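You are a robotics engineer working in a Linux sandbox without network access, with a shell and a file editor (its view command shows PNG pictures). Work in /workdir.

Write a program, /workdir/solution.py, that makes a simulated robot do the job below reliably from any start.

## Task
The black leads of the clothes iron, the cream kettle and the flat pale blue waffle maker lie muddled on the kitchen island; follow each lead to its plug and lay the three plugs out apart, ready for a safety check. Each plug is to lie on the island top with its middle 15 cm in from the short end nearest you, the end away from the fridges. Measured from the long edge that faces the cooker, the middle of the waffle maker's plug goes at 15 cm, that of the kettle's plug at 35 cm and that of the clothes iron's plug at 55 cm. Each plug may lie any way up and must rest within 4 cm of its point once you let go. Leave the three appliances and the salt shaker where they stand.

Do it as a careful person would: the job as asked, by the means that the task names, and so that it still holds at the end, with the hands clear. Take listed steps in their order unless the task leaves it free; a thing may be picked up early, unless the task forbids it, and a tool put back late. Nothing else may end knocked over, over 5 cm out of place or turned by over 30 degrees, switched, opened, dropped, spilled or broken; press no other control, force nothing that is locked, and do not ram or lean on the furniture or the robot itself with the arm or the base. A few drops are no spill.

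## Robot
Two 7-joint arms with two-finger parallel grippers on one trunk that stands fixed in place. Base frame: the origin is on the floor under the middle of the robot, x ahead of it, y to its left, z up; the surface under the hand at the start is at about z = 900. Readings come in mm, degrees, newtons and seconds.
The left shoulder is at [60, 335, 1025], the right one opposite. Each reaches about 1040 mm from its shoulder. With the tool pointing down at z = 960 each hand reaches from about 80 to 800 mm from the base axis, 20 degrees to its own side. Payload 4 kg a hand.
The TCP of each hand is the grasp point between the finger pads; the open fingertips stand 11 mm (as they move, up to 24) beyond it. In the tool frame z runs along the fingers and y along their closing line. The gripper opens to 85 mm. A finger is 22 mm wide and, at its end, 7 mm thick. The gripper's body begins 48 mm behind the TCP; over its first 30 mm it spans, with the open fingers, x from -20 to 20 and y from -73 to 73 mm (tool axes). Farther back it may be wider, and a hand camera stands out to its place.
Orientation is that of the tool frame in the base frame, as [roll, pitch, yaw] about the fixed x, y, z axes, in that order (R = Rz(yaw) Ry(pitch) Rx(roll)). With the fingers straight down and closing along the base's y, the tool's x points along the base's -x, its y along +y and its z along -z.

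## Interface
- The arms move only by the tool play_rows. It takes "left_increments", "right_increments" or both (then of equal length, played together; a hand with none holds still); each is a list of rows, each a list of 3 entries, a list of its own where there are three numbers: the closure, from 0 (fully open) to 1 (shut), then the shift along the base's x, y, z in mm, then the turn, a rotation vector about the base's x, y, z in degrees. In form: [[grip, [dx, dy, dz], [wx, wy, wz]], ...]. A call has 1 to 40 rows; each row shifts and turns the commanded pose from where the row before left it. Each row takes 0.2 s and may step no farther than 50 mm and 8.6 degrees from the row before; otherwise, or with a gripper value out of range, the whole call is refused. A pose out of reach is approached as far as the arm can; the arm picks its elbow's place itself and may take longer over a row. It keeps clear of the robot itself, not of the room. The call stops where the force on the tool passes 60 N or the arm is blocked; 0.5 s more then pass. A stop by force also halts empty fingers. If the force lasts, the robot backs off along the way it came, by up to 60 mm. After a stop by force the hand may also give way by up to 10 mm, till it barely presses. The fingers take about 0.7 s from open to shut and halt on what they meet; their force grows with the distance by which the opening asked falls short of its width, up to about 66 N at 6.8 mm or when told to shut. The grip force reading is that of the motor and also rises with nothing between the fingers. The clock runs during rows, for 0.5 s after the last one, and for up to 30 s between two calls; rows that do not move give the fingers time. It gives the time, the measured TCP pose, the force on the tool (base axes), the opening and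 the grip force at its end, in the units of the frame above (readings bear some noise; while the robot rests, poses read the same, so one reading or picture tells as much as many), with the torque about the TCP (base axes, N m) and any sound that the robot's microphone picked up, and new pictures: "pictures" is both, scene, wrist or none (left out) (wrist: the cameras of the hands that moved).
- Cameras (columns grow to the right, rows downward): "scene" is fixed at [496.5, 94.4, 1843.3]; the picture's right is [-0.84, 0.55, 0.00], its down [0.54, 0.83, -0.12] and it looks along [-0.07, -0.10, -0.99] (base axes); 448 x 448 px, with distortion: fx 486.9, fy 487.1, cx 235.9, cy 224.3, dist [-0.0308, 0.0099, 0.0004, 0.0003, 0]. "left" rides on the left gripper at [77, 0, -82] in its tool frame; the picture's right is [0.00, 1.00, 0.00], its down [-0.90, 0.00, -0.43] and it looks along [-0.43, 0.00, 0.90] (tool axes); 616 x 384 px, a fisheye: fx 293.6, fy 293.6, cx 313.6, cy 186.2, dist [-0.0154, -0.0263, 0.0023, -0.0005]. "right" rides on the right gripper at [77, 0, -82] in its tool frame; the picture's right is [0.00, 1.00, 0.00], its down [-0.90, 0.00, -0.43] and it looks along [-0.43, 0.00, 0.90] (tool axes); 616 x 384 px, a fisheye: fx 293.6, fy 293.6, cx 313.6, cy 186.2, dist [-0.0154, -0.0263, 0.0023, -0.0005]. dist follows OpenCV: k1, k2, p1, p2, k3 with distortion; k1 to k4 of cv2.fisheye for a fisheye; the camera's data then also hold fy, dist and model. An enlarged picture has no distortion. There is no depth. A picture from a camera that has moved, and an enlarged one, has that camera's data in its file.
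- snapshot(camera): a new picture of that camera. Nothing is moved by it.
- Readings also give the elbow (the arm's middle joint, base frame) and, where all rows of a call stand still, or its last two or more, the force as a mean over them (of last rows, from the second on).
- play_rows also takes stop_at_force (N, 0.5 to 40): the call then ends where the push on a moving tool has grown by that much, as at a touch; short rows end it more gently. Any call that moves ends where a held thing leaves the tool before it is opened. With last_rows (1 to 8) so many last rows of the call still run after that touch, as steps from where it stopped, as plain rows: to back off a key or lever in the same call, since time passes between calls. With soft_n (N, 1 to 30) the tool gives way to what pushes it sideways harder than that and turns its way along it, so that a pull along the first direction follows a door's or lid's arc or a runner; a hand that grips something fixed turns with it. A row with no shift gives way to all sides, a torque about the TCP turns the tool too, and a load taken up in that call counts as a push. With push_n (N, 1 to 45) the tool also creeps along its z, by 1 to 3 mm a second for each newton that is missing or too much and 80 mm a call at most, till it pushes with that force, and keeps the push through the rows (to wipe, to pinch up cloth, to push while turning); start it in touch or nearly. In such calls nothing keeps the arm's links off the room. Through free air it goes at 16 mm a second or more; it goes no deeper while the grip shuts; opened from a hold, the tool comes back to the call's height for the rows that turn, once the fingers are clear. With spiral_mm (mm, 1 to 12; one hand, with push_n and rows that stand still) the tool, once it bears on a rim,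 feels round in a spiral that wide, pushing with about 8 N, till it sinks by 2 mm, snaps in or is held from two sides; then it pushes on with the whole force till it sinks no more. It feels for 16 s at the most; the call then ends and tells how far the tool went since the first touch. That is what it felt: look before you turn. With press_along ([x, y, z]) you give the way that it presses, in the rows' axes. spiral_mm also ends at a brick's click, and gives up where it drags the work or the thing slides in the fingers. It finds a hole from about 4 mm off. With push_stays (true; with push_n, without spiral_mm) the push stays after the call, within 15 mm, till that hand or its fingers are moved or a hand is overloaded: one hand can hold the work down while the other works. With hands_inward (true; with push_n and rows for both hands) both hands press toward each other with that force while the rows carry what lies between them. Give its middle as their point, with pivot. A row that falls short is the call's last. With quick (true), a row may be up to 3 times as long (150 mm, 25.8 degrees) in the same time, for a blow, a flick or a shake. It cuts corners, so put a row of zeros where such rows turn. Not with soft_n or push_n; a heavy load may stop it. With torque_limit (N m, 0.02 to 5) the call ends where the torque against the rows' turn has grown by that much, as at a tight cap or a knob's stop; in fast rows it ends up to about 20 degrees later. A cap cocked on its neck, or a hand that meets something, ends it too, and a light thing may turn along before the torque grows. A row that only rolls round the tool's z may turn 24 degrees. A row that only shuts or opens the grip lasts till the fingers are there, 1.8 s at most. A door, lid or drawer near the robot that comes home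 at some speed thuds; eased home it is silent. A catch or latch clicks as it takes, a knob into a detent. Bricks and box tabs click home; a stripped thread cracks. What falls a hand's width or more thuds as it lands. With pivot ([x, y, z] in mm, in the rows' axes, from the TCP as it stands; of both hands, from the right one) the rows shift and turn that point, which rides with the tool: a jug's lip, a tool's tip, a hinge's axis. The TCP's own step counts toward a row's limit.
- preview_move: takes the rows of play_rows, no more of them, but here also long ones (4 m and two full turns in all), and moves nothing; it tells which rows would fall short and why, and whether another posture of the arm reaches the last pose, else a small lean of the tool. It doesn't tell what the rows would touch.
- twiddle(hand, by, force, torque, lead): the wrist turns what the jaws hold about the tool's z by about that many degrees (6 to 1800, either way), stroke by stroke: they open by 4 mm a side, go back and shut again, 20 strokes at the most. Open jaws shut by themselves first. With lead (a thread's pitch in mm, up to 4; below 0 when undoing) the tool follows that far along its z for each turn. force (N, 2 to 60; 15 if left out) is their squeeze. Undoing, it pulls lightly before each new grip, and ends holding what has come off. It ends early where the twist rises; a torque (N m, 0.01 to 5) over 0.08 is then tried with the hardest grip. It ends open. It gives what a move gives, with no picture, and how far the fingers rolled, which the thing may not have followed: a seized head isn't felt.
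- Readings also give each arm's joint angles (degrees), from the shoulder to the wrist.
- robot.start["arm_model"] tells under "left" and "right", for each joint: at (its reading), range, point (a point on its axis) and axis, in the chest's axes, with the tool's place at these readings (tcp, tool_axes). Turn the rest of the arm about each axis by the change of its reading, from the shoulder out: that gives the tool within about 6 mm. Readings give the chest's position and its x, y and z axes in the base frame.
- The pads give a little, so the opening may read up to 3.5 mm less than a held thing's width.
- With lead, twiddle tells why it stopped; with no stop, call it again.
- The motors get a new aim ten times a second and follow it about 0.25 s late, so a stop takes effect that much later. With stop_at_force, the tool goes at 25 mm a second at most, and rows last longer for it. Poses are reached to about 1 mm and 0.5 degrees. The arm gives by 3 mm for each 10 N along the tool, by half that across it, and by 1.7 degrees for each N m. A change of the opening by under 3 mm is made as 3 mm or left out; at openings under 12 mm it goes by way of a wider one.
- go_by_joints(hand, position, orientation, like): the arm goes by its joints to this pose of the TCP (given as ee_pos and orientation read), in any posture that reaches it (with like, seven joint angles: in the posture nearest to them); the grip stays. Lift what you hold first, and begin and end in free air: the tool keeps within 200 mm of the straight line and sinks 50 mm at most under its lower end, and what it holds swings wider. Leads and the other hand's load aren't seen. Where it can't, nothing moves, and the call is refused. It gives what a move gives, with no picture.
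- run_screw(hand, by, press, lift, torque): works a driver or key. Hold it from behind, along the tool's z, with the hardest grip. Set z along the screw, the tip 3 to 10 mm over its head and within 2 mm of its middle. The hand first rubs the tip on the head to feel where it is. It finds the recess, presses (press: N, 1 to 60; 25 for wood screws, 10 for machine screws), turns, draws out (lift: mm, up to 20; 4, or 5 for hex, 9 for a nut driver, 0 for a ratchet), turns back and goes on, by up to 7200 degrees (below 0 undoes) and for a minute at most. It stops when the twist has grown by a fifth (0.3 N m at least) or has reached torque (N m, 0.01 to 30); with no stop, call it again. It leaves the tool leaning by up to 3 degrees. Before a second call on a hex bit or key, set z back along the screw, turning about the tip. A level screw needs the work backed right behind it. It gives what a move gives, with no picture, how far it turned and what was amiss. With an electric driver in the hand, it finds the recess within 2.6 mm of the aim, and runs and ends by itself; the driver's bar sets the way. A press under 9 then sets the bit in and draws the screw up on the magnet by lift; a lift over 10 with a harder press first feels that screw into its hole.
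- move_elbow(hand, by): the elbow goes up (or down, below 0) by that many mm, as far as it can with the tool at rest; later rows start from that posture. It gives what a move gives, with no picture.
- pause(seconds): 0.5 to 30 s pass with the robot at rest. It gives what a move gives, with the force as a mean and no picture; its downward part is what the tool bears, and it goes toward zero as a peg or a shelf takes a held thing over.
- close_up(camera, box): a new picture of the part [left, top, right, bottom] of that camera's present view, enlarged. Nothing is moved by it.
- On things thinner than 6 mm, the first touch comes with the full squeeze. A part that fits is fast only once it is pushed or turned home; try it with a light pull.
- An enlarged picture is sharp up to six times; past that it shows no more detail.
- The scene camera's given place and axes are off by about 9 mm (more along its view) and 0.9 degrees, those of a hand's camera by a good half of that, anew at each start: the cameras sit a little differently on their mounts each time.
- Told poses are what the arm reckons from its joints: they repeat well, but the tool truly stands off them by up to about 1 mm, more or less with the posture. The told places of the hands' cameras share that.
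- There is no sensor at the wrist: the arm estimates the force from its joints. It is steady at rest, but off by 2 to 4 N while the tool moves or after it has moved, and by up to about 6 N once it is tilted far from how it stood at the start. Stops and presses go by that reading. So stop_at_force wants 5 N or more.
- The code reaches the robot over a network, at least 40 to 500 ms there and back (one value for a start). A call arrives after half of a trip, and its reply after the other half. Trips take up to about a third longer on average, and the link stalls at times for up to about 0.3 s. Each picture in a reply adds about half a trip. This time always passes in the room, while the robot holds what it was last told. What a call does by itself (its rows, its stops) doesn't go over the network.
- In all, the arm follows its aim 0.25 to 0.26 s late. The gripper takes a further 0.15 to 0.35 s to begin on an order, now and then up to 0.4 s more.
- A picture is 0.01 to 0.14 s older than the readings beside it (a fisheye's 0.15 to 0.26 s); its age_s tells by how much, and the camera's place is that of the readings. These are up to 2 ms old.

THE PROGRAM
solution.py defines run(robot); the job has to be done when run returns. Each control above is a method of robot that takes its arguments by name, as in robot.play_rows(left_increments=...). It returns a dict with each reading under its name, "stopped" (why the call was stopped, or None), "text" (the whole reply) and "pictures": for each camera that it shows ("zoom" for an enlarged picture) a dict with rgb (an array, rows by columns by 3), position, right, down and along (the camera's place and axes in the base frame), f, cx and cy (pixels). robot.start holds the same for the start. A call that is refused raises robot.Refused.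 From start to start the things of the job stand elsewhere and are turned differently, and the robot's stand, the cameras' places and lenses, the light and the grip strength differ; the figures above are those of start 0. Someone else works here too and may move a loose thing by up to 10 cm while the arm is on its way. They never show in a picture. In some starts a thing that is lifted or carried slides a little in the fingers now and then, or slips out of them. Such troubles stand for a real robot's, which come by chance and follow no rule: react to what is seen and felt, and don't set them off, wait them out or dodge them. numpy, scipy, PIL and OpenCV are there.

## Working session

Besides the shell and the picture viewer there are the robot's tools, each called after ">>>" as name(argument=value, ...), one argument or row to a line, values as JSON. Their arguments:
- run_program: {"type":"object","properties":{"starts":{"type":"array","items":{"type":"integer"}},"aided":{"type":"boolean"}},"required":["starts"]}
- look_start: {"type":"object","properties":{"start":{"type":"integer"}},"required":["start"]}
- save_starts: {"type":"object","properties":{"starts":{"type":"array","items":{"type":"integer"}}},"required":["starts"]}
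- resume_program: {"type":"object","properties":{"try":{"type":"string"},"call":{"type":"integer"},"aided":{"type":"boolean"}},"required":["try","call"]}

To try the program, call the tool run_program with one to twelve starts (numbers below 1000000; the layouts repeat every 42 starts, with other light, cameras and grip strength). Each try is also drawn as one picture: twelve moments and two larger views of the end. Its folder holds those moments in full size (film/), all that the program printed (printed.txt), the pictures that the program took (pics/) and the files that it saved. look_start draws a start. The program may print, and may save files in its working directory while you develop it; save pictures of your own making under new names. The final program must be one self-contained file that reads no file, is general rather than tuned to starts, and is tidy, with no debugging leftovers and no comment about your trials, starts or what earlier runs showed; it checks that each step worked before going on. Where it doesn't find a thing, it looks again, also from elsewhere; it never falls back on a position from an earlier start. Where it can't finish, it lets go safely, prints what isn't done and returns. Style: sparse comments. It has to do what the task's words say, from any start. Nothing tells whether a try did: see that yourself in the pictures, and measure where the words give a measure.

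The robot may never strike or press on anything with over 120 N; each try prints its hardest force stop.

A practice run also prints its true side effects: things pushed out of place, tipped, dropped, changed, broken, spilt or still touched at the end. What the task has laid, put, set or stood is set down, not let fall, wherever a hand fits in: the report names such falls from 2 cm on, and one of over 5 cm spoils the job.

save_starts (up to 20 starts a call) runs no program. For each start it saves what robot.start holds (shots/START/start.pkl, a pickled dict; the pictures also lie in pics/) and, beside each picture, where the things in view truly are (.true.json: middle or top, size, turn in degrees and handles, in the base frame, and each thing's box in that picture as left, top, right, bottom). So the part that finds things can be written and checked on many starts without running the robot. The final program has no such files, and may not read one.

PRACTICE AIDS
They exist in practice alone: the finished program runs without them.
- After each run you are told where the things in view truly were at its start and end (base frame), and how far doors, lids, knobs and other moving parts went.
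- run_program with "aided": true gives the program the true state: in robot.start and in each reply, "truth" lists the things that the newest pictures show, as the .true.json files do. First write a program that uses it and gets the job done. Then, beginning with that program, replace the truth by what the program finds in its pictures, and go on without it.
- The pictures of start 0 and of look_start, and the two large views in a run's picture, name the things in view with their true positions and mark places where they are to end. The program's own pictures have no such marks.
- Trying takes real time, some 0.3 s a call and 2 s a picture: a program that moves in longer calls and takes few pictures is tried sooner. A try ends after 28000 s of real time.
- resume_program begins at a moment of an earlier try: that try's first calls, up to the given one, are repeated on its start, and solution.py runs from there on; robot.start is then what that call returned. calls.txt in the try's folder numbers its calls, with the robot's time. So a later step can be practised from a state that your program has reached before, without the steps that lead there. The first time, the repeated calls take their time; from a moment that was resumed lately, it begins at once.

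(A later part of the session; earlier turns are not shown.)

>>> resume_program(
  try="016_start31",
  call=144,
  aided=true,
)

```text
start 31: the program ran to its end; ended at 496 s after 16 calls; force stops 0; side effects: none; picture: runs/020_start31/film.png
truly, at the start (base frame, mm): waffle iron plug middle [567.0, -49.0, 921.0], turned 143.0 degrees; island top top [887.0, -329.0, 900.0], turned -45.0 degrees; kettle base plug middle [643.0, -69.0, 921.0], turned 71.0 degrees; iron plug middle [688.0, 30.0, 921.0], turned -157.0 degrees; waffle iron cord middle [577.0, -129.0, 922.0]; kettle base cord middle [665.0, -72.0, 948.0]; kettle lid middle [730.0, -188.0, 1115.0], turned to -0.0 degrees (shut 0.0, open 82.0); kettle middle [751.0, -169.0, 1014.0], turned 45.0 degrees; waffle iron lid middle [628.0, -402.0, 955.0], turned to -0.0 degrees (shut 0.0, open 100.0); kettle base middle [728.0, -191.0, 911.0], turned 45.0 degrees; waffle iron middle [635.0, -408.0, 931.0], turned 45.0 degrees
truly, at the end (base frame, mm): island top top [887.0, -329.0, 900.0], turned -45.0 degrees; kettle base plug middle [634.0, 29.0, 921.0], turned 42.0 degrees; iron plug middle [687.0, 156.0, 921.0], turned -155.0 degrees; kettle base cord middle [655.0, 2.0, 945.0]; kettle lid middle [706.0, -141.0, 1115.0], turned to -0.0 degrees (shut 0.0, open 82.0); kettle middle [729.0, -126.0, 1014.0], turned 33.0 degrees; kettle base middle [702.0, -142.0, 911.0], turned 33.0 degrees; waffle iron cord middle [492.0, -185.0, 910.0]; iron cord middle [756.0, 60.0, 806.0]; waffle iron lid middle [628.0, -402.0, 955.0], turned to -0.0 degrees (shut 0.0, open 100.0); kettle switch middle [802.0, -194.0, 938.0], turned to 0.0 degrees (shut 0.0, open 14.0); waffle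 iron middle [635.0, -408.0, 931.0], turned 45.0 degrees; waffle iron dial middle [758.0, -461.0, 931.0], turned to 0.0 degrees (shut 0.0, open 200.0); right stool seat middle [825.0, 106.0, 747.0], slid to 135.0 (shut 0.0, open 140.0); iron middle [969.0, -120.0, 976.0], turned -45.0 degrees
truly, parts that move: kettle lid turns from 0 (shut) to 82 (open) degrees: -0 at the start, -0 to -0 on the way, -0 at the end; waffle iron lid turns from 0 (shut) to 100 (open) degrees: -0 at the start, -0 to -0 on the way, -0 at the end; right stool seat slides from 0 (shut) to 140 (open) mm: 135 at the start, 135 to 135 on the way, 135 at the end; waffle iron dial turns from 0 (shut) to 200 (open) degrees: 0 at the start, 0 to 0 on the way, 0 at the end; kettle switch turns from 0 (shut) to 14 (open) degrees: 0 at the start, 0 to 0 on the way, 0 at the end
   SLIDE 35.09065
   CAUGHT      w( 151, 143, 19) y -50 t 28 k( 195, 418, 28) y -99 t 46 i( 145, 552, 21) y -20 t 10 [ 7. 82.  5.] t482 {'kettle': 45, 'kettle base': 51, 'kettle lid': 49}
   free        w( 151, 143, 19) y -50 t 28 k( 197, 425, 21) y 177 t  3 i( 145, 552, 21) y -20 t 10 [ 7. 89.  5.] t496 {'kettle': 45, 'kettle base': 51, 'kettle lid': 49}
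```

```bash
cd /workdir/dev; ls; wc -l vision.py room.py leads.py arms.py rods.py plan.py job.py dbg.py build.py; ls ../runs
```

```text
aided1.py
aided2.py
arms.py
build.py
cache.py
common.py
data.py
dbg.py
ed.py
exp.py
feat.py
fin.py
fit.py
ident.py
job.py
job_015.py
job_016.py
job_old.py
l2.py
lab.py
leads.py
leads_015.py
lg.sh
lg2.sh
list.py
lite.py
mk.py
mont.py
moves.py
old010.py
optview.py
plan.py
plan_015.py
plan_016.py
plan_old.py
prep.py
re1.py
reall.py
rods.py
rods_015.py
rods_016.py
rods_old.py
room.py
sheet.py
show.py
sv.py
t1.py
t10.py
t11.py
t12.py
t13.py
t14.py
t15.py
t16.py
t2.py
t20.py
t21.py
t22.py
t23.py
t24.py
t25.py
t26.py
t27.py
t28.py
t29.py
t3.py
t30.py
t31.py
t32.py
t33.py
t34.py
t35.py
t36.py
t37.py
t38.py
t39.py
t4.py
t40.py
t41.py
t42.py
t43.py
t44.py
t45.py
t46.py
t47.py
t5.py
t6.py
t7.py
t8.py
t9.py
train.py
vision.py
zs.py
  273 vision.py
  115 room.py
  217 leads.py
  132 arms.py
  192 rods.py
  288 plan.py
  325 job.py
   83 dbg.py
   13 build.py
 1638 total
004_start20
005_start0
006_start0
007_start0
007_start1
008_start22
008_start23
008_start24
008_start26
008_start29
008_start32
008_start38
008_start4
009_start0
009_start22
009_start23
009_start29
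010_start1
010_start10
010_start11
010_start12
010_start2
010_start3
010_start4
010_start5
010_start6
010_start7
010_start8
010_start9
011_start13
011_start14
011_start15
011_start16
011_start17
011_start18
011_start5
011_start6
012_start18
013_start19
013_start20
013_start21
013_start24
013_start25
013_start26
013_start27
014_start19
015_start17
015_start19
015_start20
015_start24
015_start27
015_start29
015_start5
016_start27
016_start28
016_start30
016_start31
016_start32
016_start33
016_start34
016_start35
017_start22
017_start23
017_start36
017_start37
017_start38
017_start39
017_start40
017_start41
018_start31
019_start31
020_start31
```

```bash
cd /workdir/dev; cat job.py; cat dbg.py; cat build.py
```

```text
from plan import *

# Poses from which the hand cameras look at the leads: u, v, z, then yaw and lean.
LOOKS = {"right": np.array([(279, 53, 272, -66, 28, 4), (287, 95, 194, -38, 20, 11),
                            (54, 254, 198, -27, -14, -22), (-11, 137, 263, -54, -16, -28)], float),
         "left": np.array([(15, 576, 262, 226, -22, -27), (199, 450, 183, 216, -28, -18),
                           (99, 391, 162, 297, -21, -8), (69, 534, 239, 288, -26, -19)], float)}
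SIDESTEPS = np.array([(0, 0, 0), (0, 22, 0), (0, -22, 0), (30, 0, 0), (-30, 0, 0)])
LEVER = np.array([1, 1, 1, 0.6, 0.6, 0.6])
MOVES = 14


class GiveUp(Exception):
    pass


class Job:
    def __init__(self, robot):
        self.robot, self.arms, self.dice = robot, Arms(robot), np.random.default_rng(0)
        self.mounts = {camera: np.zeros(6) for camera in ("scene", *SIDE)}
        self.calibrated, self.scene, self.wide, self.kettle, self.island = False, None, None, None, None
        self.last_hand, self.failures, self.slides, self.watch = "right", 0, 0, None
        self.expected, self.trust, self.shunned = {}, 15, []
        self.rebounds, self.uncoverings, self.past = np.zeros(3), np.zeros(3), np.zeros((3, 2))

    def view(self, camera):
        return View(self.arms.reading["pictures"][camera], camera, self.mounts)

    def zoom(self, us, vs):
        x, y, _ = self.wide.pixel(self.island.to_base(grid(us, vs, [0])))
        box = np.clip([x.min(), y.min(), x.max(), y.max()], 0, np.tile(self.wide.rgb.shape[1::-1], 2) - 1)
        return View(self.robot.close_up(camera="scene", box=box.astype(int).tolist())["pictures"]["zoom"], "scene", self.mounts)

    def overview(self):
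        return self.zoom((-30, 420), (-30, 730))

    def get_bearings(self):
        """Find the island and the kettle roughly, so that the hands can go in for a closer look."""
        arms = self.arms
        views = [View(self.robot.start["pictures"][hand], hand, self.mounts) for hand in SIDE]
        for attempt in range(3):
            arms.play({hand: arms.rows(hand, [PARK[hand] + attempt * np.array([-40, 0, 40, 0, 0, 0])]) + arms.still(hand, 3)
                       for hand in SIDE}, pictures="both")
            self.wide = self.view("scene")
            seen = [self.wide] + views * (attempt > 0)
            edges, self.island = find_island(seen, Island((250, -100), -45), 150, 15)
            self.kettle, rim = find_kettle(seen, self.island.to_base([420, 350, 0])[:2], 240)
            log('bearings %.2f %.0f' % (edges, rim), DBG.frame(self.island), DBG.kettle(self.kettle))  #dbg
            if edges > 0.2 and rim > 6:
                break
            views += [self.view(hand) for hand in SIDE]
        solid = self.island.from_base(kettle_points([self.wide], self.kettle))
        self.scene = Scene(self.island, solid, None, [None] * 3, np.zeros((0, 3)), np.zeros((0, 3)))

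    def route(self, hand, target):
        """Waypoints to the target that keep the hand off the appliances and the leads."""
        start = self.arms.pose(hand)
        hub = self.island.to_base([90, 330 + 110 * SIDE[hand], 170])
        first, last = np.r_[hub, start[3:]], np.r_[hub, target[3:]]
        rise, above = start + UP * max(TOP + 150 - start[2], 0), target + UP * max(TOP + 150 - target[2], 0)

        def cost(way):
            swept = between([start, *way], 12)
            return 100 * self.scene.crowding(swept).max() + 40 * strain(hand, swept).max() + 0.5 * len(way)

        return min(([rise, *via, above, target] for via in ([], [first], [last], [first, last])), key=cost)

    def travel(self, targets, pictures=None):
        arms = self.arms
        for together in (True, False):
            rows = {hand: arms.rows(hand, self.route(hand, pose)) + arms.still(hand, 3 if pictures else 0) for hand, pose in targets.items()}
            if not arms.play(rows, pictures):
                break
        for hand, pose in targets.items():  #dbg
            if not arms.arrived(hand, pose):  #dbg
                log('   OFF', hand, pose.round(), (arms.pose(hand) - pose).round(), np.round(arms.reading[hand + '_joint angles']))  #dbg
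        return all(arms.arrived(hand, pose) for hand, pose in targets.items())

    def look_pose(self, hand, look, spread):
        """The usual pose, or one near it; further from it where that is crowded or earlier looks fell short."""
        offsets = self.dice.normal(size=(40, 6)) * (14, 14, 8, 7, 2, 2) * np.linspace(spread, spread + 2.5, 40)[:, None]
        offsets[:, 2] = abs(offsets[:, 2])
        poses = np.r_[self.island.to_base(look[:3]), look[3:]] + offsets
        return poses[(100 * self.scene.crowding(poses) + 40 * strain(hand, poses) + np.linspace(0, 4, 40)).argmin()]

    def photograph(self, spread):
        views, leaving = [], {}
        for hand in sorted(SIDE, key=lambda hand: hand != self.last_hand):
            self.arms.closure[hand] = 0.0
            for look in LOOKS[hand][::-1 if hand == self.last_hand else 1]:
                self.travel({hand: self.look_pose(hand, look, spread), **leaving}, "wrist")
                if hand in self.arms.reading.get("pictures", ()):
                    views.append(self.view(hand))
                leaving = {}
            leaving = {hand: PARK[hand]}
        self.travel(leaving)
        for hand in SIDE:
            self.arms.unwind(hand)
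        return views + [self.overview(), self.zoom((110, 380), (130, 520))]

    def among_leads(self, points):
        u, v, _ = np.moveaxis(self.island.from_base(points), -1, 0)
        return (u > 25) & (u < 380) & (v > 30) & (v < WIDTH - 30) & (norm(points[..., :2] - self.kettle) > 115)

    def interpret(self, views):
        """The scene that the views show, or None where they don't agree."""
        if not self.calibrated:
            for error in self.mounts.values():
                error[:] = 0
        fit = calibrate(views, views[-2], self.among_leads, self.kettle, not self.calibrated)
        log('  fit', fit and round(fit, 2))  #dbg
        if fit is None or fit < 1.0:
            self.calibrated = False
            return None
        if not self.calibrated:
            self.wide.place()
            edges, found = find_island(views[:-1] + [self.wide], self.island, 70, 3)
            shift, self.island = norm(found.origin - self.island.origin), Island(found.to_base([3, 3, 0])[:2], found.heading)
            log('  island %.2f' % edges, DBG.frame(self.island))  #dbg
            self.calibrated = edges > 0.15 and shift < 45
            if not self.calibrated:
                return None
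        island = self.island
        kettle, rim = find_kettle(views, self.kettle, 110)
        blue = find_blue(views[:-1], island, kettle)
        if rim < 25 or blue is None:
            return None
        self.kettle = kettle
        solid = island.from_base(np.vstack([*blue, kettle_points(views[:-1], kettle)]))
        axis = island.from_base(np.r_[kettle, TOP])[:2]
        tracer = Tracer(Hull(views[::-1], island, kettle), axis, find_outlets(island.from_base(blue[0]), axis), solid)

        def cost(result):
            return result[0] + self.trust * sum(min(norm(plug.centre[:2] - self.expected[kind]) / 120, 1) if plug else 1
                                                for kind, plug in enumerate(result[1]) if kind in self.expected)

        if not tracer.plugs:
            return None
        results = sorted(tracer.solve(), key=cost)
        least, plugs, through = results[0]
        leads = np.vstack([plug.lead for plug in plugs if plug] + [through])
        strays = tracer.marks[spatial.cKDTree(leads).query(tracer.marks)[0] > 7]
        scene = Scene(island, solid, axis, plugs, leads, strays, cost(results[1]) - cost(results[0]))
        if all(plugs):
            self.trust = np.clip((min(result[0] for result in results[1:]) - least) / 2, self.trust, 60)
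        DBG.survey(self, views, scene, tracer)  #dbg
        return scene

    def survey(self):
        """Look until all three plugs are found and it is plain whose they are."""
        best = None
        for attempt in range(4):
            scene = self.interpret(self.photograph(min(self.failures + attempt, 2)))
            if scene and (best is None or scene.certainty() > best.certainty() - 0.1):
                best = self.scene = scene
            if best and best.certainty() >= (3.99, 3, 2, 1)[attempt]:
                self.expected.update({kind: plug.centre[:2] for kind, plug in enumerate(best.plugs) if plug})
                return
        raise GiveUp("the plugs can't be made out")

    def in_place(self, view, plug):
        """Whether a fresh view still shows the plug where the survey found it."""
        depth = view.within(self.island.to_base(plug.points(BALLS[:, :3])), self.kettle)
        log('   in place', np.sort(depth)[:4].round(1))  #dbg
        return np.sort(depth)[1] > -2

    def grips(self, kind):
        """The ways to take a plug; those like a grip that failed come later."""
        grips = self.scene.plug_grips(kind)
        for failed in self.shunned if grips else ():
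            gaps = norm(np.array([grip.pose for grip in grips])[:, :3] - failed.pose[:3]) / 25
            grips = [grip._replace(cost=grip.cost + (gap < 1) * (10 + 25 * (grip.width == failed.width) * max(1 - gap, 0.3)))
                     for grip, gap in zip(grips, gaps)]
        return sorted(grips, key=lambda grip: grip.cost)

    def choose(self, pending):
        """The plug that is next, its aim, and the carry that takes it there or lays a lead off it (None if there is none)."""
        scene, grips = self.scene, {kind: self.grips(kind) for kind in pending}
        effort = {kind: own[0].cost if own else 1e4 for kind, own in grips.items()}
        _, kind, way = scene.next_move(effort)
        way = np.vstack([way[:-1], scene.free_spot(kind, way[-1])])
        cords = CORDS * (1 + min(self.rebounds[kind], 4) * np.array([0.35, 0.12]))
        options = [scene.handling(kind, way, grips[kind], cords, self.past[kind], self.dice)] if grips[kind] else []
        if scene.plugs[kind].traced and self.uncoverings[kind] < 3 and all(carry.grip.cost > 20 or carry.tug > 10 for carry in options):
            options += filter(None, [scene.uncovering(kind, cords)])
        carry = min(options, key=lambda carry: carry.cost, default=None)
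        log('MOVE', 'WKI'[kind], 'LEAD' if carry and carry.load.by_lead else 'home', 'effort', np.round([effort.get(k, -1) for k in range(3)]), 'way', way.round().ravel(), [round(c.cost) for c in options])  #dbg
        if carry: log('   cost %.0f' % carry.cost, carry.grip.hand, carry.poses[0].round(), 'width', carry.grip.width, 'swing', carry.swing.round(1), 'reb', carry.rebound is not None and carry.rebound.round())  #dbg
        return kind, way[-1], carry

    def take(self, grip):
        """Goes down from the hover and grips; whether the jaws hold something of the right width."""
        arms, hand = self.arms, grip.hand
        arms.jaws(hand, grip.opening)
        arms.move(hand, [drawn_back(grip.pose, 45)], step=15)
        arms.move(hand, [grip.pose], step=5, stop_at_force=10)
        DBG.show('   down')  #dbg
        if norm(arms.pose(hand)[:3] - grip.pose[:3]) > 6:
            return False
        held = arms.jaws(hand, max(grip.width - 16, 0))
        DBG.show('   grip %.1f' % held)  #dbg
        return (22 if grip.width > 12 else 2.5) < held < grip.widest

    def state(self, hand):
        return self.arms.pose(hand), np.array(self.arms.reading[hand + "_force"])

    def haul(self, hand, way, stretch, trail):
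        """Goes stretch by stretch until the lead tugs or an appliance begins to slide; returns why it stopped, or None."""
        arms, way = self.arms, np.vstack([trail[-1][0], way])
        length = norm(np.diff(way * LEVER, axis=0)).sum()
        for poses in np.array_split(resample(way, int(length / 4) + 2, LEVER)[1:], int(length / stretch) + 1):
            stopped = arms.move(hand, poses, step=6, swing=7, stop_at_force=9, pictures="scene")
            trail.append(self.state(hand))
            if self.watch.slid(arms.reading["pictures"]["scene"]):
                self.slides += 1
                log('   SLIDE', self.watch.shift)  #dbg
                return stopped or "sliding"
            if stopped or norm(trail[-1][1] - trail[0][1]) > 10:
                return stopped or "tugging"
        return None

    def carry(self, kind, hand, poses, tug):
        """Lift, cross over and set down by touch. Where the lead holds it back, the plug is set down short of that place."""
        arms, trail = self.arms, [self.state(hand)]
        stretch = 10 if self.slides else 18 if tug > 3.5 else 35
        stopped = self.haul(hand, poses[1:-2], stretch, trail)
        DBG.show('   peak')  #dbg
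        beyond = norm((arms.pose(hand) - poses[-3])[:2]) < norm((poses[-2] - poses[-3])[:2])
        if not stopped or beyond and "left the tool" not in stopped:
            stopped = self.haul(hand, poses[-2:-1], stretch, trail)
        DBG.show('   over')  #dbg
        log('   forces', [round(float(norm(f - trail[0][1]))) for _, f in trail], 'tug %.1f' % tug, stopped and stopped[:20])  #dbg
        log('   watch', [(min(d[0] for d in DETAIL[k::2]), max(d[1] for d in DETAIL[k::2] if d[0] >= 6 or d is DETAIL[k])) for k in (0, 1)]); DETAIL.clear()  #dbg
        if stopped and "left the tool" in stopped:
            return False
        if stopped:
            self.rebounds[kind] += 1
            back = np.array([pose for pose, _ in trail[::-1]])
            arms.move(hand, back[1:][np.r_[0, np.cumsum(norm(np.diff(back * LEVER, axis=0)))][:-1] < 45], step=10)
        pose, width = arms.pose(hand), arms.reading[hand + "_opening"]
        axes = tool_axes(pose)
        pose[2] = TOP + 3 - axes[2, 2] * finger_tip(width) + 11 * abs(axes[2, 0]) + (width / 2 + 7) * abs(axes[2, 1])
        arms.move(hand, [pose], step=5, stop_at_force=7)
        DBG.show('   set  z%.0f' % arms.pose(hand)[2])  #dbg
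        return not stopped

    def release(self, hand):
        """Lets go and draws back. Where a lead has caught on the hand, it goes down again and steps aside first."""
        arms, start = self.arms, self.arms.pose(hand)
        for sidestep in SIDESTEPS:
            out = start + np.r_[(tool_axes(start) @ sidestep)[:2], 0, 0, 0, 0]
            arms.jaws(hand, 85 if sidestep.any() else 58)
            trail = [self.state(hand)]
            if not self.haul(hand, [out, drawn_back(out, 24)], 14, trail):
                arms.jaws(hand, 85)
                if not self.haul(hand, [drawn_back(out, HOVER + 10)], 19, trail):
                    DBG.show('   free')  #dbg
                    return
            DBG.show('   CAUGHT')  #dbg
            arms.move(hand, [out, start], step=6, stop_at_force=10)
        raise GiveUp("a lead has caught on the %s hand" % hand)

    def attempt(self, kind, carry):
        """One carry from start to end; whether it went as planned."""
        load, grip, hand = carry.load, carry.grip, carry.grip.hand
        DBG.act = dict(kind=kind, hand=hand, poses=carry.poses, width=grip.width, stages=[], swing=carry.swing, load=tuple(load))  #dbg
        DETAIL.clear()  #dbg
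        self.watch = Watch(View(self.robot.snapshot(camera="scene")["pictures"]["scene"], "scene", self.mounts), self.scene.appliances())
        self.last_hand = hand
        if not self.travel({hand: drawn_back(grip.pose, HOVER)}, "wrist") or not self.in_place(self.view(hand), self.scene.plugs[kind]):
            log('   FAILED hover')  #dbg
            return False
        taken = self.take(grip)
        carried = taken and self.carry(kind, hand, carry.poses, carry.tug)
        if taken and not load.by_lead:
            self.expected[kind] = self.island.from_base(self.arms.pose(hand)[:3])[:2]
        self.release(hand)
        if not carried:
            log('   FAILED', 'carry' if taken else 'take')  #dbg
            self.shunned.append(grip)
        return carried

    def shift_one(self, pending):
        """One carry and a new survey; how far the plug sprang back goes into its next carry."""
        kind, aim, carry = self.choose(pending) if pending else (None, None, None)
        carried = carry and self.attempt(kind, carry)
        self.failures = 0 if carried else self.failures + 1
        self.survey()
        if carry and carry.load.by_lead:
            self.uncoverings[kind] += 1
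        elif carried and self.scene.plugs[kind]:
            rebound = self.scene.middle(kind) - aim
            self.rebounds[kind] += norm(rebound) > 24
            past = carry.swing[1:3] - rebound
            self.past[kind] = past * (norm(rebound) > 24) * min(1, 80 / (norm(past) + 1e-9))

    def astray(self, tolerance):
        return [kind for kind in range(3) if self.scene.error(kind) > tolerance]

    def work(self):
        self.get_bearings()
        self.survey()
        for count in range(MOVES):
            pending = self.astray(np.interp(count, (6, 14), (29, 34)))
            if not pending:
                self.robot.pause(seconds=2)
                view = self.overview()
                if all(self.in_place(view, plug) for plug in self.scene.plugs):
                    return
            self.shift_one([kind for kind in pending if self.scene.plugs[kind]])
        if self.astray(35):
            raise GiveUp("too many tries")


def run(robot):
    robot = DBG.wrap(robot)  #dbg
    job = Job(robot)
    DBG.job = job  #dbg
    try:
        job.work()
        print("The three plugs lie at their points.")
    except (GiveUp, robot.Refused) as reason:
        print("Not done (%s): the plug of the %s." % (reason, " and of the ".join(NAMES[kind] for kind in job.astray(35))))
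    finally:  #dbg
        DBG.finish()  #dbg
import pickle as _pickle, time as _time


class _Dbg:
    N = ['waffle iron plug', 'kettle base plug', 'iron plug']
    U = np.array([1, -1, 0]) / 2 ** .5
    V = np.array([1, 1, 0]) / 2 ** .5

    def __init__(s):
        s.T, s.T0, s.O, s.n, s.clock, s.t0, s.notes = {}, {}, None, 0, 0, _time.time(), []
        np.set_printoptions(linewidth=220, suppress=True)

    def log(s, *a):
        t = ' '.join(map(str, a))
        for k in ('FAILED', 'OFF', 'LEAD', 'CAUGHT', 'MOVE', 'left the tool', 'WRONG', 'MISSING', 'SLIDE'):
            if k in t: s.notes.append(k)
        with open('log.txt', 'a') as f: f.write(t + '\n')

    def upd(s, r):
        s.clock = r.get('clock', s.clock)
        for t in r.get('truth') or ():
            s.T[t['name']] = t; s.T0.setdefault(t['name'], t)
        if s.O is None and 'island top' in s.T: s.O = np.array(s.T['island top']['top']) - 630 * s.U - 351 * s.V
        if s.O is None and 'kettle base' in s.T: s.O = np.array([*s.T['kettle base']['centre'][:2], 900]) - 419 * s.U - 336 * s.V

    def wrap(s, robot):
        s.robot = robot; s.upd(robot.start)

        class P:
            def __getattr__(self, k):
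                f = getattr(robot, k)
                if k in ('start', 'Refused'): return f
                def g(**kw):
                    r = f(**kw); s.upd(r); return r
                return g
        return P()

    def uv(s, p):
        d = np.array(p) - s.O; return np.array([d @ s.U, d @ s.V, d[2]])

    def frame(s, isl):
        if s.O is None: return isl.origin.round(), round(isl.heading, 1)
        return [(s.uv(isl.to_base([150, v, 0]))[:2] - (150, v)).round().tolist() for v in (150, 550)]

    def kettle(s, k):
        return (k - s.T['kettle base']['centre'][:2]).round() if 'kettle base' in s.T else k.round()

    def errs(s):
        return np.array([norm(s.uv(s.T[n]['centre'])[:2] - g) for n, g in zip(s.N, GOALS)]).round()

    def shifts(s):
        return {n: round(float(norm(np.array(t['centre']) - s.T0[n]['centre']))) for n, t in s.T.items()
                if 'centre' in t and 'plug' not in n and 'cord' not in n and norm(np.array(t['centre']) - s.T0[n]['centre']) > 2}

    act = None

    def show(s, tag):
        if s.act: s.act['stages'].append((tag.split()[0], s.job.arms.pose(s.act['hand']), {n: s.T.get(n) for n in s.N}, s.job.arms.reading[s.act['hand'] + '_opening']))
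        if s.O is None: return s.log(tag, 't%.0f' % s.clock)
        s.log('%-14s' % tag, ' '.join('%s(%4d,%4d,%3d) y%4d t%3d' % (n[0], *s.uv(s.T[n]['centre']), wrap(s.T[n]['yaw'] + 135), s.T[n]['tilt']) for n in s.N), s.errs(), 't%.0f' % s.clock, s.shifts() or '')

    def survey(s, job, views, scene, tracer):
        msg = ''
        for k, (p, n) in enumerate(zip(scene.plugs, s.N)):
            if not p: msg += '| MISSING '; continue
            msg += '| %s m%d L%d ' % (scene.middle(k).round(), p.misfit, 5 * len(p.lead))
            if n in s.T:
                ax = scene.island.axes.T @ p.axes; e = norm(scene.island.to_base([*scene.middle(k), 0])[:2] - s.T[n]['centre'][:2])
                msg += 'e%d y%d t%d/%d %s' % (e, wrap(bearing(ax[:, 0]) - s.T[n]['yaw']), np.degrees(np.arccos(ax[2, 2])), s.T[n]['tilt'], 'WRONG ' * int(e > 25))
        s.log('SURVEY %d margin %.0f' % (s.n, scene.margin), msg, 'strays', len(scene.strays))
        s.show('  truth')
        _pickle.dump(dict(pics=[dict(v.picture, cam=v.camera) for v in views], mounts=job.mounts, nudges=[v.nudge for v in views], O=s.O, K=job.kettle,
                          island=(job.island.origin[:2], job.island.heading), T=dict(s.T), solid=scene.solid.data, outlets=tracer.outlets,
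                          plugs=[p and vars(p) for p in scene.plugs], leads=scene.leads, strays=scene.strays, act=s.act), open('s%d.pkl' % s.n, 'wb'))
        s.n += 1; s.act = None

    def finish(s):
        s.show('FINAL')
        print(s.errs() if s.O is not None else '', 'surveys', s.n, {k: s.notes.count(k) for k in set(s.notes)}, s.shifts(), 't%.0f real %.0f' % (s.clock, _time.time() - s.t0))


DBG = _Dbg()
log = DBG.log
import sys,re
final=len(sys.argv)>1 and sys.argv[1]=='final'
parts=[]
for n in ('vision','room','leads','arms','rods','plan','job'):
    s=open(f'/workdir/dev/{n}.py').read()
    s=re.sub(r'^from (vision|room|leads|arms|rods|plan) import \*\n+','',s)
    if final: s=''.join(l for l in s.splitlines(True) if not l.rstrip().endswith('#dbg'))
    parts.append(s.strip('\n'))
if not final: parts.append(open('/workdir/dev/dbg.py').read().strip('\n'))
head='"""Follow three muddled leads to their plugs and lay the plugs out on the kitchen island."""\n'
src=head+'\n\n\n'.join(parts)+'\n'
compile(src,'solution.py','exec')
open(sys.argv[2] if len(sys.argv)>2 else '/workdir/solution.py','w').write(src); print(len(src.splitlines()),'lines')
```

```bash
cd /workdir/dev; cat vision.py room.py
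```

```text
import collections
import copy
import itertools

import cv2
import numpy as np
from scipy import ndimage, optimize, spatial
from scipy.spatial.transform import Rotation

log = print  #dbg
TOP = 900.0
LEAD_RADIUS = 3.5
KETTLE_HEIGHT = 245.0
FINGER = np.array([(85, 42), (150, 36), (200, 125), (280, 125), (280, 220), (140, 220), (85, 120)])
# Tells black plastic from wood and shadow: in each row, the weights of eight features of a pixel, a bias and a sign.
BLACKNESS = np.array([(1.59, 0.92, -3.19, -2.17, 0.19, -1.05, -4.12, 0.30, -0.10, -1),
                      (-0.42, 1.08, 0.04, -0.72, -1.84, 0.49, -0.47, -3.62, 2.67, 1),
                      (-0.59, -2.81, 4.44, -3.57, 5.57, 3.61, -4.01, 3.23, -0.48, 1),
                      (-3.06, -1.56, 1.38, -1.09, 2.62, -0.21, -0.19, 1.73, -1.30, 1),
                      (-2.61, -3.76, -5.53, 0.75, -4.48, 8.93, -0.54, -4.03, 4.45, -1),
                      (5.42, -4.15, -6.84, 0.85, -0.99, 2.10, -5.93, 1.01, 4.76, -1),
                      (-7.68, -5.70, 24.58, 10.47, 10.10, 14.12, -4.03, -2.23, -0.86, -1),
                      (4.10, -2.49, 7.42, -4.23, 6.57, -0.39, 0.02, -1.40, -3.01, 1)], np.float32)
BLACK_FROM = 0.22


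def turn(degrees):
    return Rotation.from_rotvec(degrees, degrees=True).as_matrix()


def dot(a, b):
    return np.einsum("...i,...i", a, b)


def norm(v):
    return np.sqrt(dot(v, v))


def unit(v):
    return v / (norm(v)[..., None] + 1e-12)


def disc(radius):
    return cv2.getStructuringElement(cv2.MORPH_ELLIPSE, (2 * radius + 1, 2 * radius + 1))


def blur(image, sigma):
    return cv2.GaussianBlur(image, (0, 0), sigma)


def kettle_radius(height):
    return 81 - 0.09 * height


def lookup(image, x, y, outside):
    return ndimage.map_coordinates(image, [y, x], order=1, cval=outside, output=np.float32)


class View:
    """A picture with its camera, and the outline of all that is black in it."""

    def __init__(self, picture, camera, mounts):
        self.picture, self.camera, self.mounts = picture, camera, mounts
        self.rgb = picture["rgb"]
        self.nudge = np.zeros(6)
        self.place()
        self._classify()

    def place(self):
        told = Rotation.from_matrix([self.picture[k] for k in ("right", "down", "along")]).as_matrix()
        error = self.mounts[self.camera] + self.nudge
        self.eye = np.asarray(self.picture["position"]) + error[:3] @ told
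        self.axes = turn(error[3:]).T @ told

    def pixel(self, points):
        """Column, row and millimetres per pixel."""
        p = self.picture
        x, y, z = np.moveaxis((points - self.eye) @ self.axes.T, -1, 0)
        r = np.hypot(x, y) + 1e-9
        if p.get("model") == "fisheye":
            k, t = p["dist"], np.arctan2(r, z).clip(max=1.3)
            s = t * t
            gain, far = t * (1 + s * (k[0] + s * (k[1] + s * (k[2] + s * k[3])))) / r, np.hypot(r, z)
        else:
            k, far = p.get("dist", (0, 0)), z.clip(min=1)
            s = ((r / far) ** 2).clip(max=1)
            gain = (1 + s * (k[0] + s * k[1])) / far
        return p["cx"] + p["f"] * gain * x, p["cy"] + p.get("fy", p["f"]) * gain * y, far / p["f"]

    def _classify(self):
        """Colours are judged against the wood, so that light and colour cast drop out."""
        rgb = self.rgb.astype(np.float32)
        soft = blur(rgb, 0.8)
        wood = (soft[..., 0] - soft[..., 2] > 0.25 * soft[..., 0]) & (soft[..., 0] > 45)
        wood.flat[0] = True
        usual = np.median(soft[wood], 0)
        r, g, b = cv2.split(np.log((soft + 3) / (usual + 3)))
        self.blue = (g - r > 0.33) & (g > -0.5)
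        self.wood = (b - r < 0.3) & (g > -0.9)
        self.cream = (b > 0.45) & (b - r > 0.25) & (g - r < 0.36)
        pale, glare = (b - r > 0.22) & (g > -0.25), (b - r > 0.53) & (g - r < 0.42)
        weight = wood.astype(np.float32)
        around = (blur(rgb * weight[..., None], 9) + 1e-3 * usual) / (blur(weight, 9)[..., None] + 1e-3)
        r, g, b = cv2.split(np.log(blur(rgb, 0.6) / around + 0.08))
        red, green, blue = cv2.split(np.log(soft / usual + 0.08))
        ground = cv2.morphologyEx(g, cv2.MORPH_CLOSE, disc(9))
        features = np.dstack([g, b - r, g - r, green, blue - red, cv2.erode(g, disc(2)), cv2.dilate(g, disc(2)), ground, np.ones_like(g)])
        blackness = (features @ BLACKNESS[:, :-1].T).clip(min=0) @ BLACKNESS[:, -1] - BLACK_FROM
        blackness = np.maximum(blackness, 10 * np.minimum(ground - g - 0.4, ground - 0.2))
        self.open = np.ones(g.shape, np.uint8)
        if self.picture.get("model") == "fisheye":
            for side in (-1, 1):
                cv2.fillPoly(self.open, [np.int32(FINGER * (side, 1) + (self.picture["cx"], self.picture["cy"]))], 0)
        self.black = (blackness > 0) * self.open
        # A plug's glossy face may mirror a lamp: a small pale patch, or glare, beside a thick black one.
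        per_mm = self.picture["f"] / (self.eye[2] - TOP)
        _, labels, stats, _ = cv2.connectedComponentsWithStats(pale.astype(np.uint8))
        thin = cv2.distanceTransform(self.black, cv2.DIST_L2, 3) < 7 * per_mm
        near = cv2.distanceTransform(thin.astype(np.uint8), cv2.DIST_L2, 3) < 30 * per_mm
        small = stats[:, cv2.CC_STAT_AREA] < (50 * per_mm) ** 2
        blackness[small[labels] | glare & near | (self.open == 0)] = 3
        mask = np.pad(cv2.resize(blackness, None, fx=2, fy=2, interpolation=cv2.INTER_CUBIC) > 0, 40, constant_values=1).astype(np.uint8)
        inside, outside = (cv2.distanceTransform(m, cv2.DIST_L2, 5) for m in (mask, 1 - mask))
        self.outline = blur(inside - outside, 0.8) / 2

    def shows(self, kind, points):
        x, y, _ = self.pixel(points)
        return lookup(getattr(self, kind), x, y, 0.0)

    def behind(self, kettle, points):
        ray = self.eye - points
        ray = ray * ((TOP + KETTLE_HEIGHT - points[..., 2:]) / ray[..., 2:]).clip(0, 1)
        along = (dot(kettle - points[..., :2], ray[..., :2]) / (dot(ray[..., :2], ray[..., :2]) + 1e-9)).clip(0, 1)
        nearest = points + ray * along[..., None]
        return (along > 0) & (norm(nearest[..., :2] - kettle) < kettle_radius(nearest[..., 2] - TOP) + 3)

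    def within(self, points, kettle=None):
        """How far (mm) points lie inside the outline; what the view can't see counts as inside."""
        x, y, scale = self.pixel(points)
        depth = lookup(self.outline, 2 * x + 40.5, 2 * y + 40.5, 20.0) * scale
        return depth if kettle is None else np.where(self.behind(kettle, points), 20.0, depth)

    def on_plane(self, x, y, z):
        """Points at height z behind pixels of an enlarged picture."""
        p = self.picture
        rays = np.stack([(x - p["cx"]) / p["f"], (y - p["cy"]) / p["f"], np.ones_like(x)], -1) @ self.axes
        return self.eye + rays * ((z - self.eye[2]) / rays[..., 2])[..., None]


def calibrate(views, overview, wanted, kettle, first):
    """Shift and turn the cameras until the leads' centre lines agree in all views."""
    mounts = overview.mounts
    ridge = overview.outline[40:-40, 40:-40]
    y, x = np.nonzero((ridge > 0.5) & (ridge > cv2.dilate(ridge, disc(2)) - 0.15) & (cv2.dilate(ridge, disc(14)) < ridge + 1))
    x, y = x / 2 - 0.25, y / 2 - 0.25
    seeds = overview.on_plane(x, y, TOP + 10)
    keep = wanted(seeds) & (overview.within(seeds) < LEAD_RADIUS + 1.5)
    keep = np.flatnonzero(keep)[np.unique(seeds[keep, :2] // 6, axis=0, return_index=True)[1]]
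    if len(keep) < 30:
        return None
    x, y = x[keep], y[keep]
    hands = [v for v in views if v.camera != "scene"]

    def best_heights(tolerance, heights, shift=0.0):
        points = overview.on_plane(x[:, None], y[:, None], TOP + heights) + shift
        misses = sum(np.log1p(((LEAD_RADIUS - v.within(points)).clip(0, 25) / tolerance) ** 2) for v in hands)
        return points[np.arange(len(x)), misses.argmin(1)], misses.min(1)

    if first:
        shifts = [np.array([a, b, 0.0]) for a in range(-36, 37, 6) for b in range(-36, 37, 6)]
        shift = min(shifts, key=lambda s: best_heights(7.0, np.array([4.0, 14, 26]), s)[1].sum())
        mounts["scene"][:3] += overview.axes @ shift
    names = list(mounts)
    size = 6 * (len(names) + len(views))
    spread = np.concatenate([np.array([3.5, 3.5, 6, 0.35, 0.35, 0.35]) * (2 if n == "scene" else 1) for n in names]
                            + [np.repeat([0.4, 0.06] if v.camera != "scene" else [0.01, 0.01], 3) for v in views])
    if not first:
        spread[:6 * len(names)] /= 20
    error = np.concatenate([mounts[n] for n in names] + [v.nudge for v in views])
    prior = np.zeros(size) if first else error.copy()
    for view in views:
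        view.place()
    for tolerance in (6, 4, 2.5, 1.5, 1, 1) if first else (1.5, 1):
        points, misses = best_heights(tolerance, np.arange(-6.0, 70, 1.5))
        points = points[misses <= np.percentile(misses, 85)]
        for _ in range(5):
            by_point = np.zeros((len(points), len(views), 3))
            by_camera = np.zeros((len(points), len(views), size))
            residual = np.zeros((len(points), len(views)))
            for i, view in enumerate(views):
                around = view.within(points[:, None] + 0.3 * np.vstack([np.zeros(3), np.eye(3), -np.eye(3)]), kettle)
                slope, ray = (around[:, 1:4] - around[:, 4:]) / 0.6, unit(points - view.eye)
                slope -= ray * (slope * ray).sum(1, keepdims=True)
                miss = (LEAD_RADIUS - 1.2 - around[:, 0]).clip(min=0) + 0.8 * norm(slope)
                weight = (around[:, 0] < LEAD_RADIUS + 0.8) * (norm(slope) < 2) / np.hypot(tolerance, miss)
                residual[:, i], by_point[:, i] = weight * miss, weight[:, None] * unit(slope)
                lever = np.hstack([by_point[:, i] @ view.axes.T,
                                   np.radians(np.cross(points - view.eye, by_point[:, i])) @ view.axes.T])
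                for block in (names.index(view.camera), len(names) + i):
                    by_camera[:, i, 6 * block:6 * block + 6] = -lever
            inverse = np.linalg.inv(by_point.transpose(0, 2, 1) @ by_point + np.eye(3) * 0.02 / tolerance ** 2)
            solve = inverse @ by_point.transpose(0, 2, 1)
            free = by_camera - by_point @ (solve @ by_camera)
            matrix = np.einsum("kvi,kvj->ij", free, by_camera, optimize=True) + np.diag(spread ** -2.0)
            pull = np.einsum("kvi,kv->i", free, residual) + (prior - error) / spread ** 2
            step = np.linalg.solve(matrix, pull)
            points = points + (solve @ (residual - by_camera @ step)[..., None])[..., 0]
            error += step
            for owner, values in zip([mounts[n] for n in names] + [v.nudge for v in views], error.reshape(-1, 6)):
                owner[:] = values
            for view in views:
                view.place()
    return float(np.median(np.min([v.within(points, kettle) for v in views], 0)))


class Hull:
    """How deep each point near the island top lies inside the black outlines of all views."""

    CELL = 2.0
    LOW = np.array([-40.0, -40.0, -6.0])
    SHAPE = (124, 196, 44)

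    def __init__(self, views, island, kettle):
        self.views, self.island, self.kettle = views, island, kettle
        self.grid = np.full(2 * np.array(self.SHAPE), -4.0, np.float32)
        slab = np.indices((4, *self.SHAPE[1:])).reshape(3, -1).T
        for start in range(0, self.SHAPE[0], 4):
            coarse = slab + (start, 0, 0)
            near = coarse[self.measure(self.LOW + self.CELL * (2 * coarse + 0.5), -4.5) > -4.5]
            fine = (2 * near[:, None] + np.indices((2, 2, 2)).reshape(3, -1).T).reshape(-1, 3)
            self.grid[tuple(fine.T)] = self.measure(self.LOW + self.CELL * fine, -4.0).clip(min=-4)

    def measure(self, points, floor=-30.0):
        """One view alone counts for little, as a highlight may break a lead's outline in it."""
        world = self.island.to_base(points.reshape(-1, 3))
        least, second = np.full((2, len(world)), 20.0)
        live = np.arange(len(world))
        for view in self.views:
            depth = view.within(world[live], self.kettle)
            second[live] = np.minimum(second[live], np.maximum(least[live], depth))
            least[live] = np.minimum(least[live], depth)
            live = live[second[live] > floor]
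        depth = np.maximum((least + second) / 2, np.minimum(second - 1.5, 1.0) + 0.15 * least.clip(max=0))
        return np.where(second > floor, depth, floor).reshape(points.shape[:-1])

    def witnesses(self, points):
        """In how many views the points lie near a black outline, not hidden or lost in a wide black patch."""
        world = self.island.to_base(points)
        return sum(view.within(world, self.kettle) < 19 for view in self.views)

    def at(self, points):
        index = np.moveaxis((points - self.LOW) / self.CELL, -1, 0)
        return ndimage.map_coordinates(self.grid, index.reshape(3, -1), order=1, cval=-4.0).reshape(index.shape[1:])

    def cells(self, least):
        index = np.argwhere(self.grid >= least)
        return self.LOW + self.CELL * index, self.grid[tuple(index.T)]


class Island:
    """Axes at the near corner: u in from the short end, v in from the cooker's edge, z up."""

    def __init__(self, corner, heading):
        self.origin, self.heading = np.array([*corner, TOP]), heading
        self.axes = turn([0, 0, heading]).T

    def to_base(self, points):
        return self.origin + np.asarray(points) @ self.axes

    def from_base(self, points):
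        return (points - self.origin) @ self.axes.T


from vision import *


def colours(view, points):
    """Colours at the points; NaN where they are out of the picture."""
    x, y, _ = view.pixel(points)
    return np.stack([lookup(view.rgb[..., k], x, y, np.nan) for k in range(3)], -1)


def find_island(views, guess, reach, swing):
    """The short end and the cooker's edge are the innermost long, straight lines on the top."""
    offsets = np.arange(-reach - 4, reach + 101, 2.0)

    def edge(frame, across, stretch):
        points = np.zeros((len(offsets), len(stretch), 3))
        points[..., across], points[..., 1 - across] = offsets[:, None], stretch
        contrast = []
        for view in views:
            colour = np.log(colours(view, frame.to_base(points)) + 20)
            contrast.append(np.tanh((norm(colour[2:] - colour[:-2]) / 0.16) ** 2))
        contrast = np.hstack(contrast)
        line = np.nansum(contrast, 1) / (np.isfinite(contrast).sum(1) + 10)
        score = [line[i] - 0.8 * line[i + 6:i + 48].max() for i in range(reach + 2)]
        best = np.argmax(score)
        near = slice(max(best - 3, 0), best + 4)
        weight = (line[near] - 0.7 * line[best]).clip(min=0) + 1e-9
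        return offsets[1:][near] @ weight / weight.sum(), score[best], line[best]

    found = []
    for heading in guess.heading + np.linspace(-swing, swing, 41 if swing > 5 else 13):
        frame = Island(guess.origin[:2], heading)
        u, end, a = edge(frame, 0, np.arange(60.0, 640, 8))
        v, side, b = edge(frame, 1, u + np.arange(10.0, 380, 6))
        found.append((end + side + a + b, min(end, side), Island(frame.to_base([u, v, 0])[:2], heading)))
    return max(found, key=lambda f: f[0])[1:]


def circle(count):
    angles = np.linspace(0, 2 * np.pi, count, endpoint=False)
    return np.column_stack([np.cos(angles), np.sin(angles), np.zeros(count)])


def grid(*axes):
    return np.stack(np.meshgrid(*axes, indexing="ij"), -1).astype(float)


def find_kettle(views, guess, reach):
    """The axis of the circle along which the cream body meets the black base, and how plain that is."""
    centre, ring = np.array([*guess, TOP]), circle(36)
    for reach, step, band in ((reach, 6, 8), (8, 1, 4)):
        centres = centre + grid(*[np.arange(-reach, reach + 1, step)] * 2, [0]).reshape(-1, 3)
        score = np.zeros(len(centres))
        for view in views:
            facing = ring[ring @ unit(view.eye - centre) > -0.15]
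            cream = view.shows("cream", centres[:, None] + (78 - band) * facing + (0, 0, 30 + band))
            score += (cream * view.shows("black", centres[:, None] + (78 + band) * facing + (0, 0, 30 - band))).sum(1)
        centre = centres[score >= 0.97 * score.max()].mean(0)
    return centre[:2], score.max()


def kettle_points(views, kettle):
    """Points on the body, the black handle and the spout opposite it."""
    ring, heights = circle(36), grid([0], [0], np.arange(10, KETTLE_HEIGHT, 12)).reshape(-1, 1, 3) + (*kettle, TOP)
    grip = heights[8:15] + 125 * ring
    handle = ring[sum(2 * v.shows("black", grip) - v.shows("open", grip) for v in views).sum(0).argmax()]
    parts = [heights + (kettle_radius(heights[..., 2:] - TOP) + 2) * ring, heights[:2] + 90 * ring, heights[-1] + 40 * ring]
    parts += [heights[4:] + r * turn([0, 0, a]) @ handle for r in (100, 120, 140) for a in (-10, 0, 10)]
    parts += [heights[-5:] - r * handle for r in (95, 110)]
    return np.vstack([part.reshape(-1, 3) for part in parts])


def find_blue(views, island, kettle):
    """Points that fill the waffle maker, and the other blue things (the iron)."""
    points = island.to_base(grid(np.arange(100, 560, 5), np.arange(-20, 720, 5), np.arange(15, 130, 10)))
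    wood, blue, black = sum(np.array([v.shows(kind, points) for kind in ("wood", "blue", "black")]) * ~v.behind(kettle, points)
                            for v in views)
    bluish = (blue - (0.4 * black).clip(min=1.5))[..., :3].sum(2, keepdims=True) > 0
    solid = np.logical_and.accumulate(wood < 1.3, 2) & bluish
    labels, _ = ndimage.label(ndimage.binary_opening(solid[..., 2] & (norm(points[:, :, 0, :2] - kettle) > 95)))
    areas = 25 * np.bincount(labels[labels > 0], minlength=1)
    if areas.max() < 16000:
        return None
    largest = labels == areas.argmax()
    return points[solid & largest[..., None]], points[solid & ((areas > 3500)[labels] & ~largest)[..., None]]


def find_outlets(waffle, kettle):
    """Where the leads leave the waffle maker's back, near its corner, and the kettle's base (the island's axes)."""
    u, v, _ = waffle.round().T
    back = np.mean(np.percentile([u[v == row].min() for row in np.unique(v)], (20, 35, 50)))
    side = np.mean(np.percentile([v[u == row].max() for row in np.unique(u[u < back + 80])], (40, 60, 80)))
    return np.array([(back + 2, side - 29, 20), (kettle[0] - 88, kettle[1] + 2, 10)])


class Watch:
    """Tells from the scene camera whether appliances, each given by points on it, have begun to slide."""

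    def __init__(self, view, appliances):
        self.grey, self.spots, self.shift = cv2.cvtColor(view.rgb, cv2.COLOR_RGB2GRAY), [], 0.0
        for points in filter(len, appliances):
            mask = cv2.fillConvexPoly(0 * self.grey, cv2.convexHull(np.int32(np.column_stack(view.pixel(points)[:2]))), 1)
            self.spots.append(cv2.goodFeaturesToTrack(self.grey, 30, 0.02, 5, mask=cv2.erode(mask, disc(4))))

    def slid(self, picture):
        """Whether one has gone some pixels further; spots that the arm hides are left out."""
        grey, before = cv2.cvtColor(picture["rgb"], cv2.COLOR_RGB2GRAY), self.shift
        for spots in self.spots:
            if spots is not None:
                moved, found, error = cv2.calcOpticalFlowPyrLK(self.grey, grey, spots, None, winSize=(13, 13), maxLevel=2)
                plain = ((found > 0) & (error < 9)).ravel()
                if plain.sum() >= 6 and np.median(norm(moved - spots)[plain]) > before + 3:
                    self.shift = np.median(norm(moved - spots)[plain])
                DETAIL.append((int(plain.sum()), round(float(np.median(norm(moved - spots)[plain])), 1) if plain.any() else -1))  #dbg
        return self.shift > before
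DETAIL = []  #dbg
```

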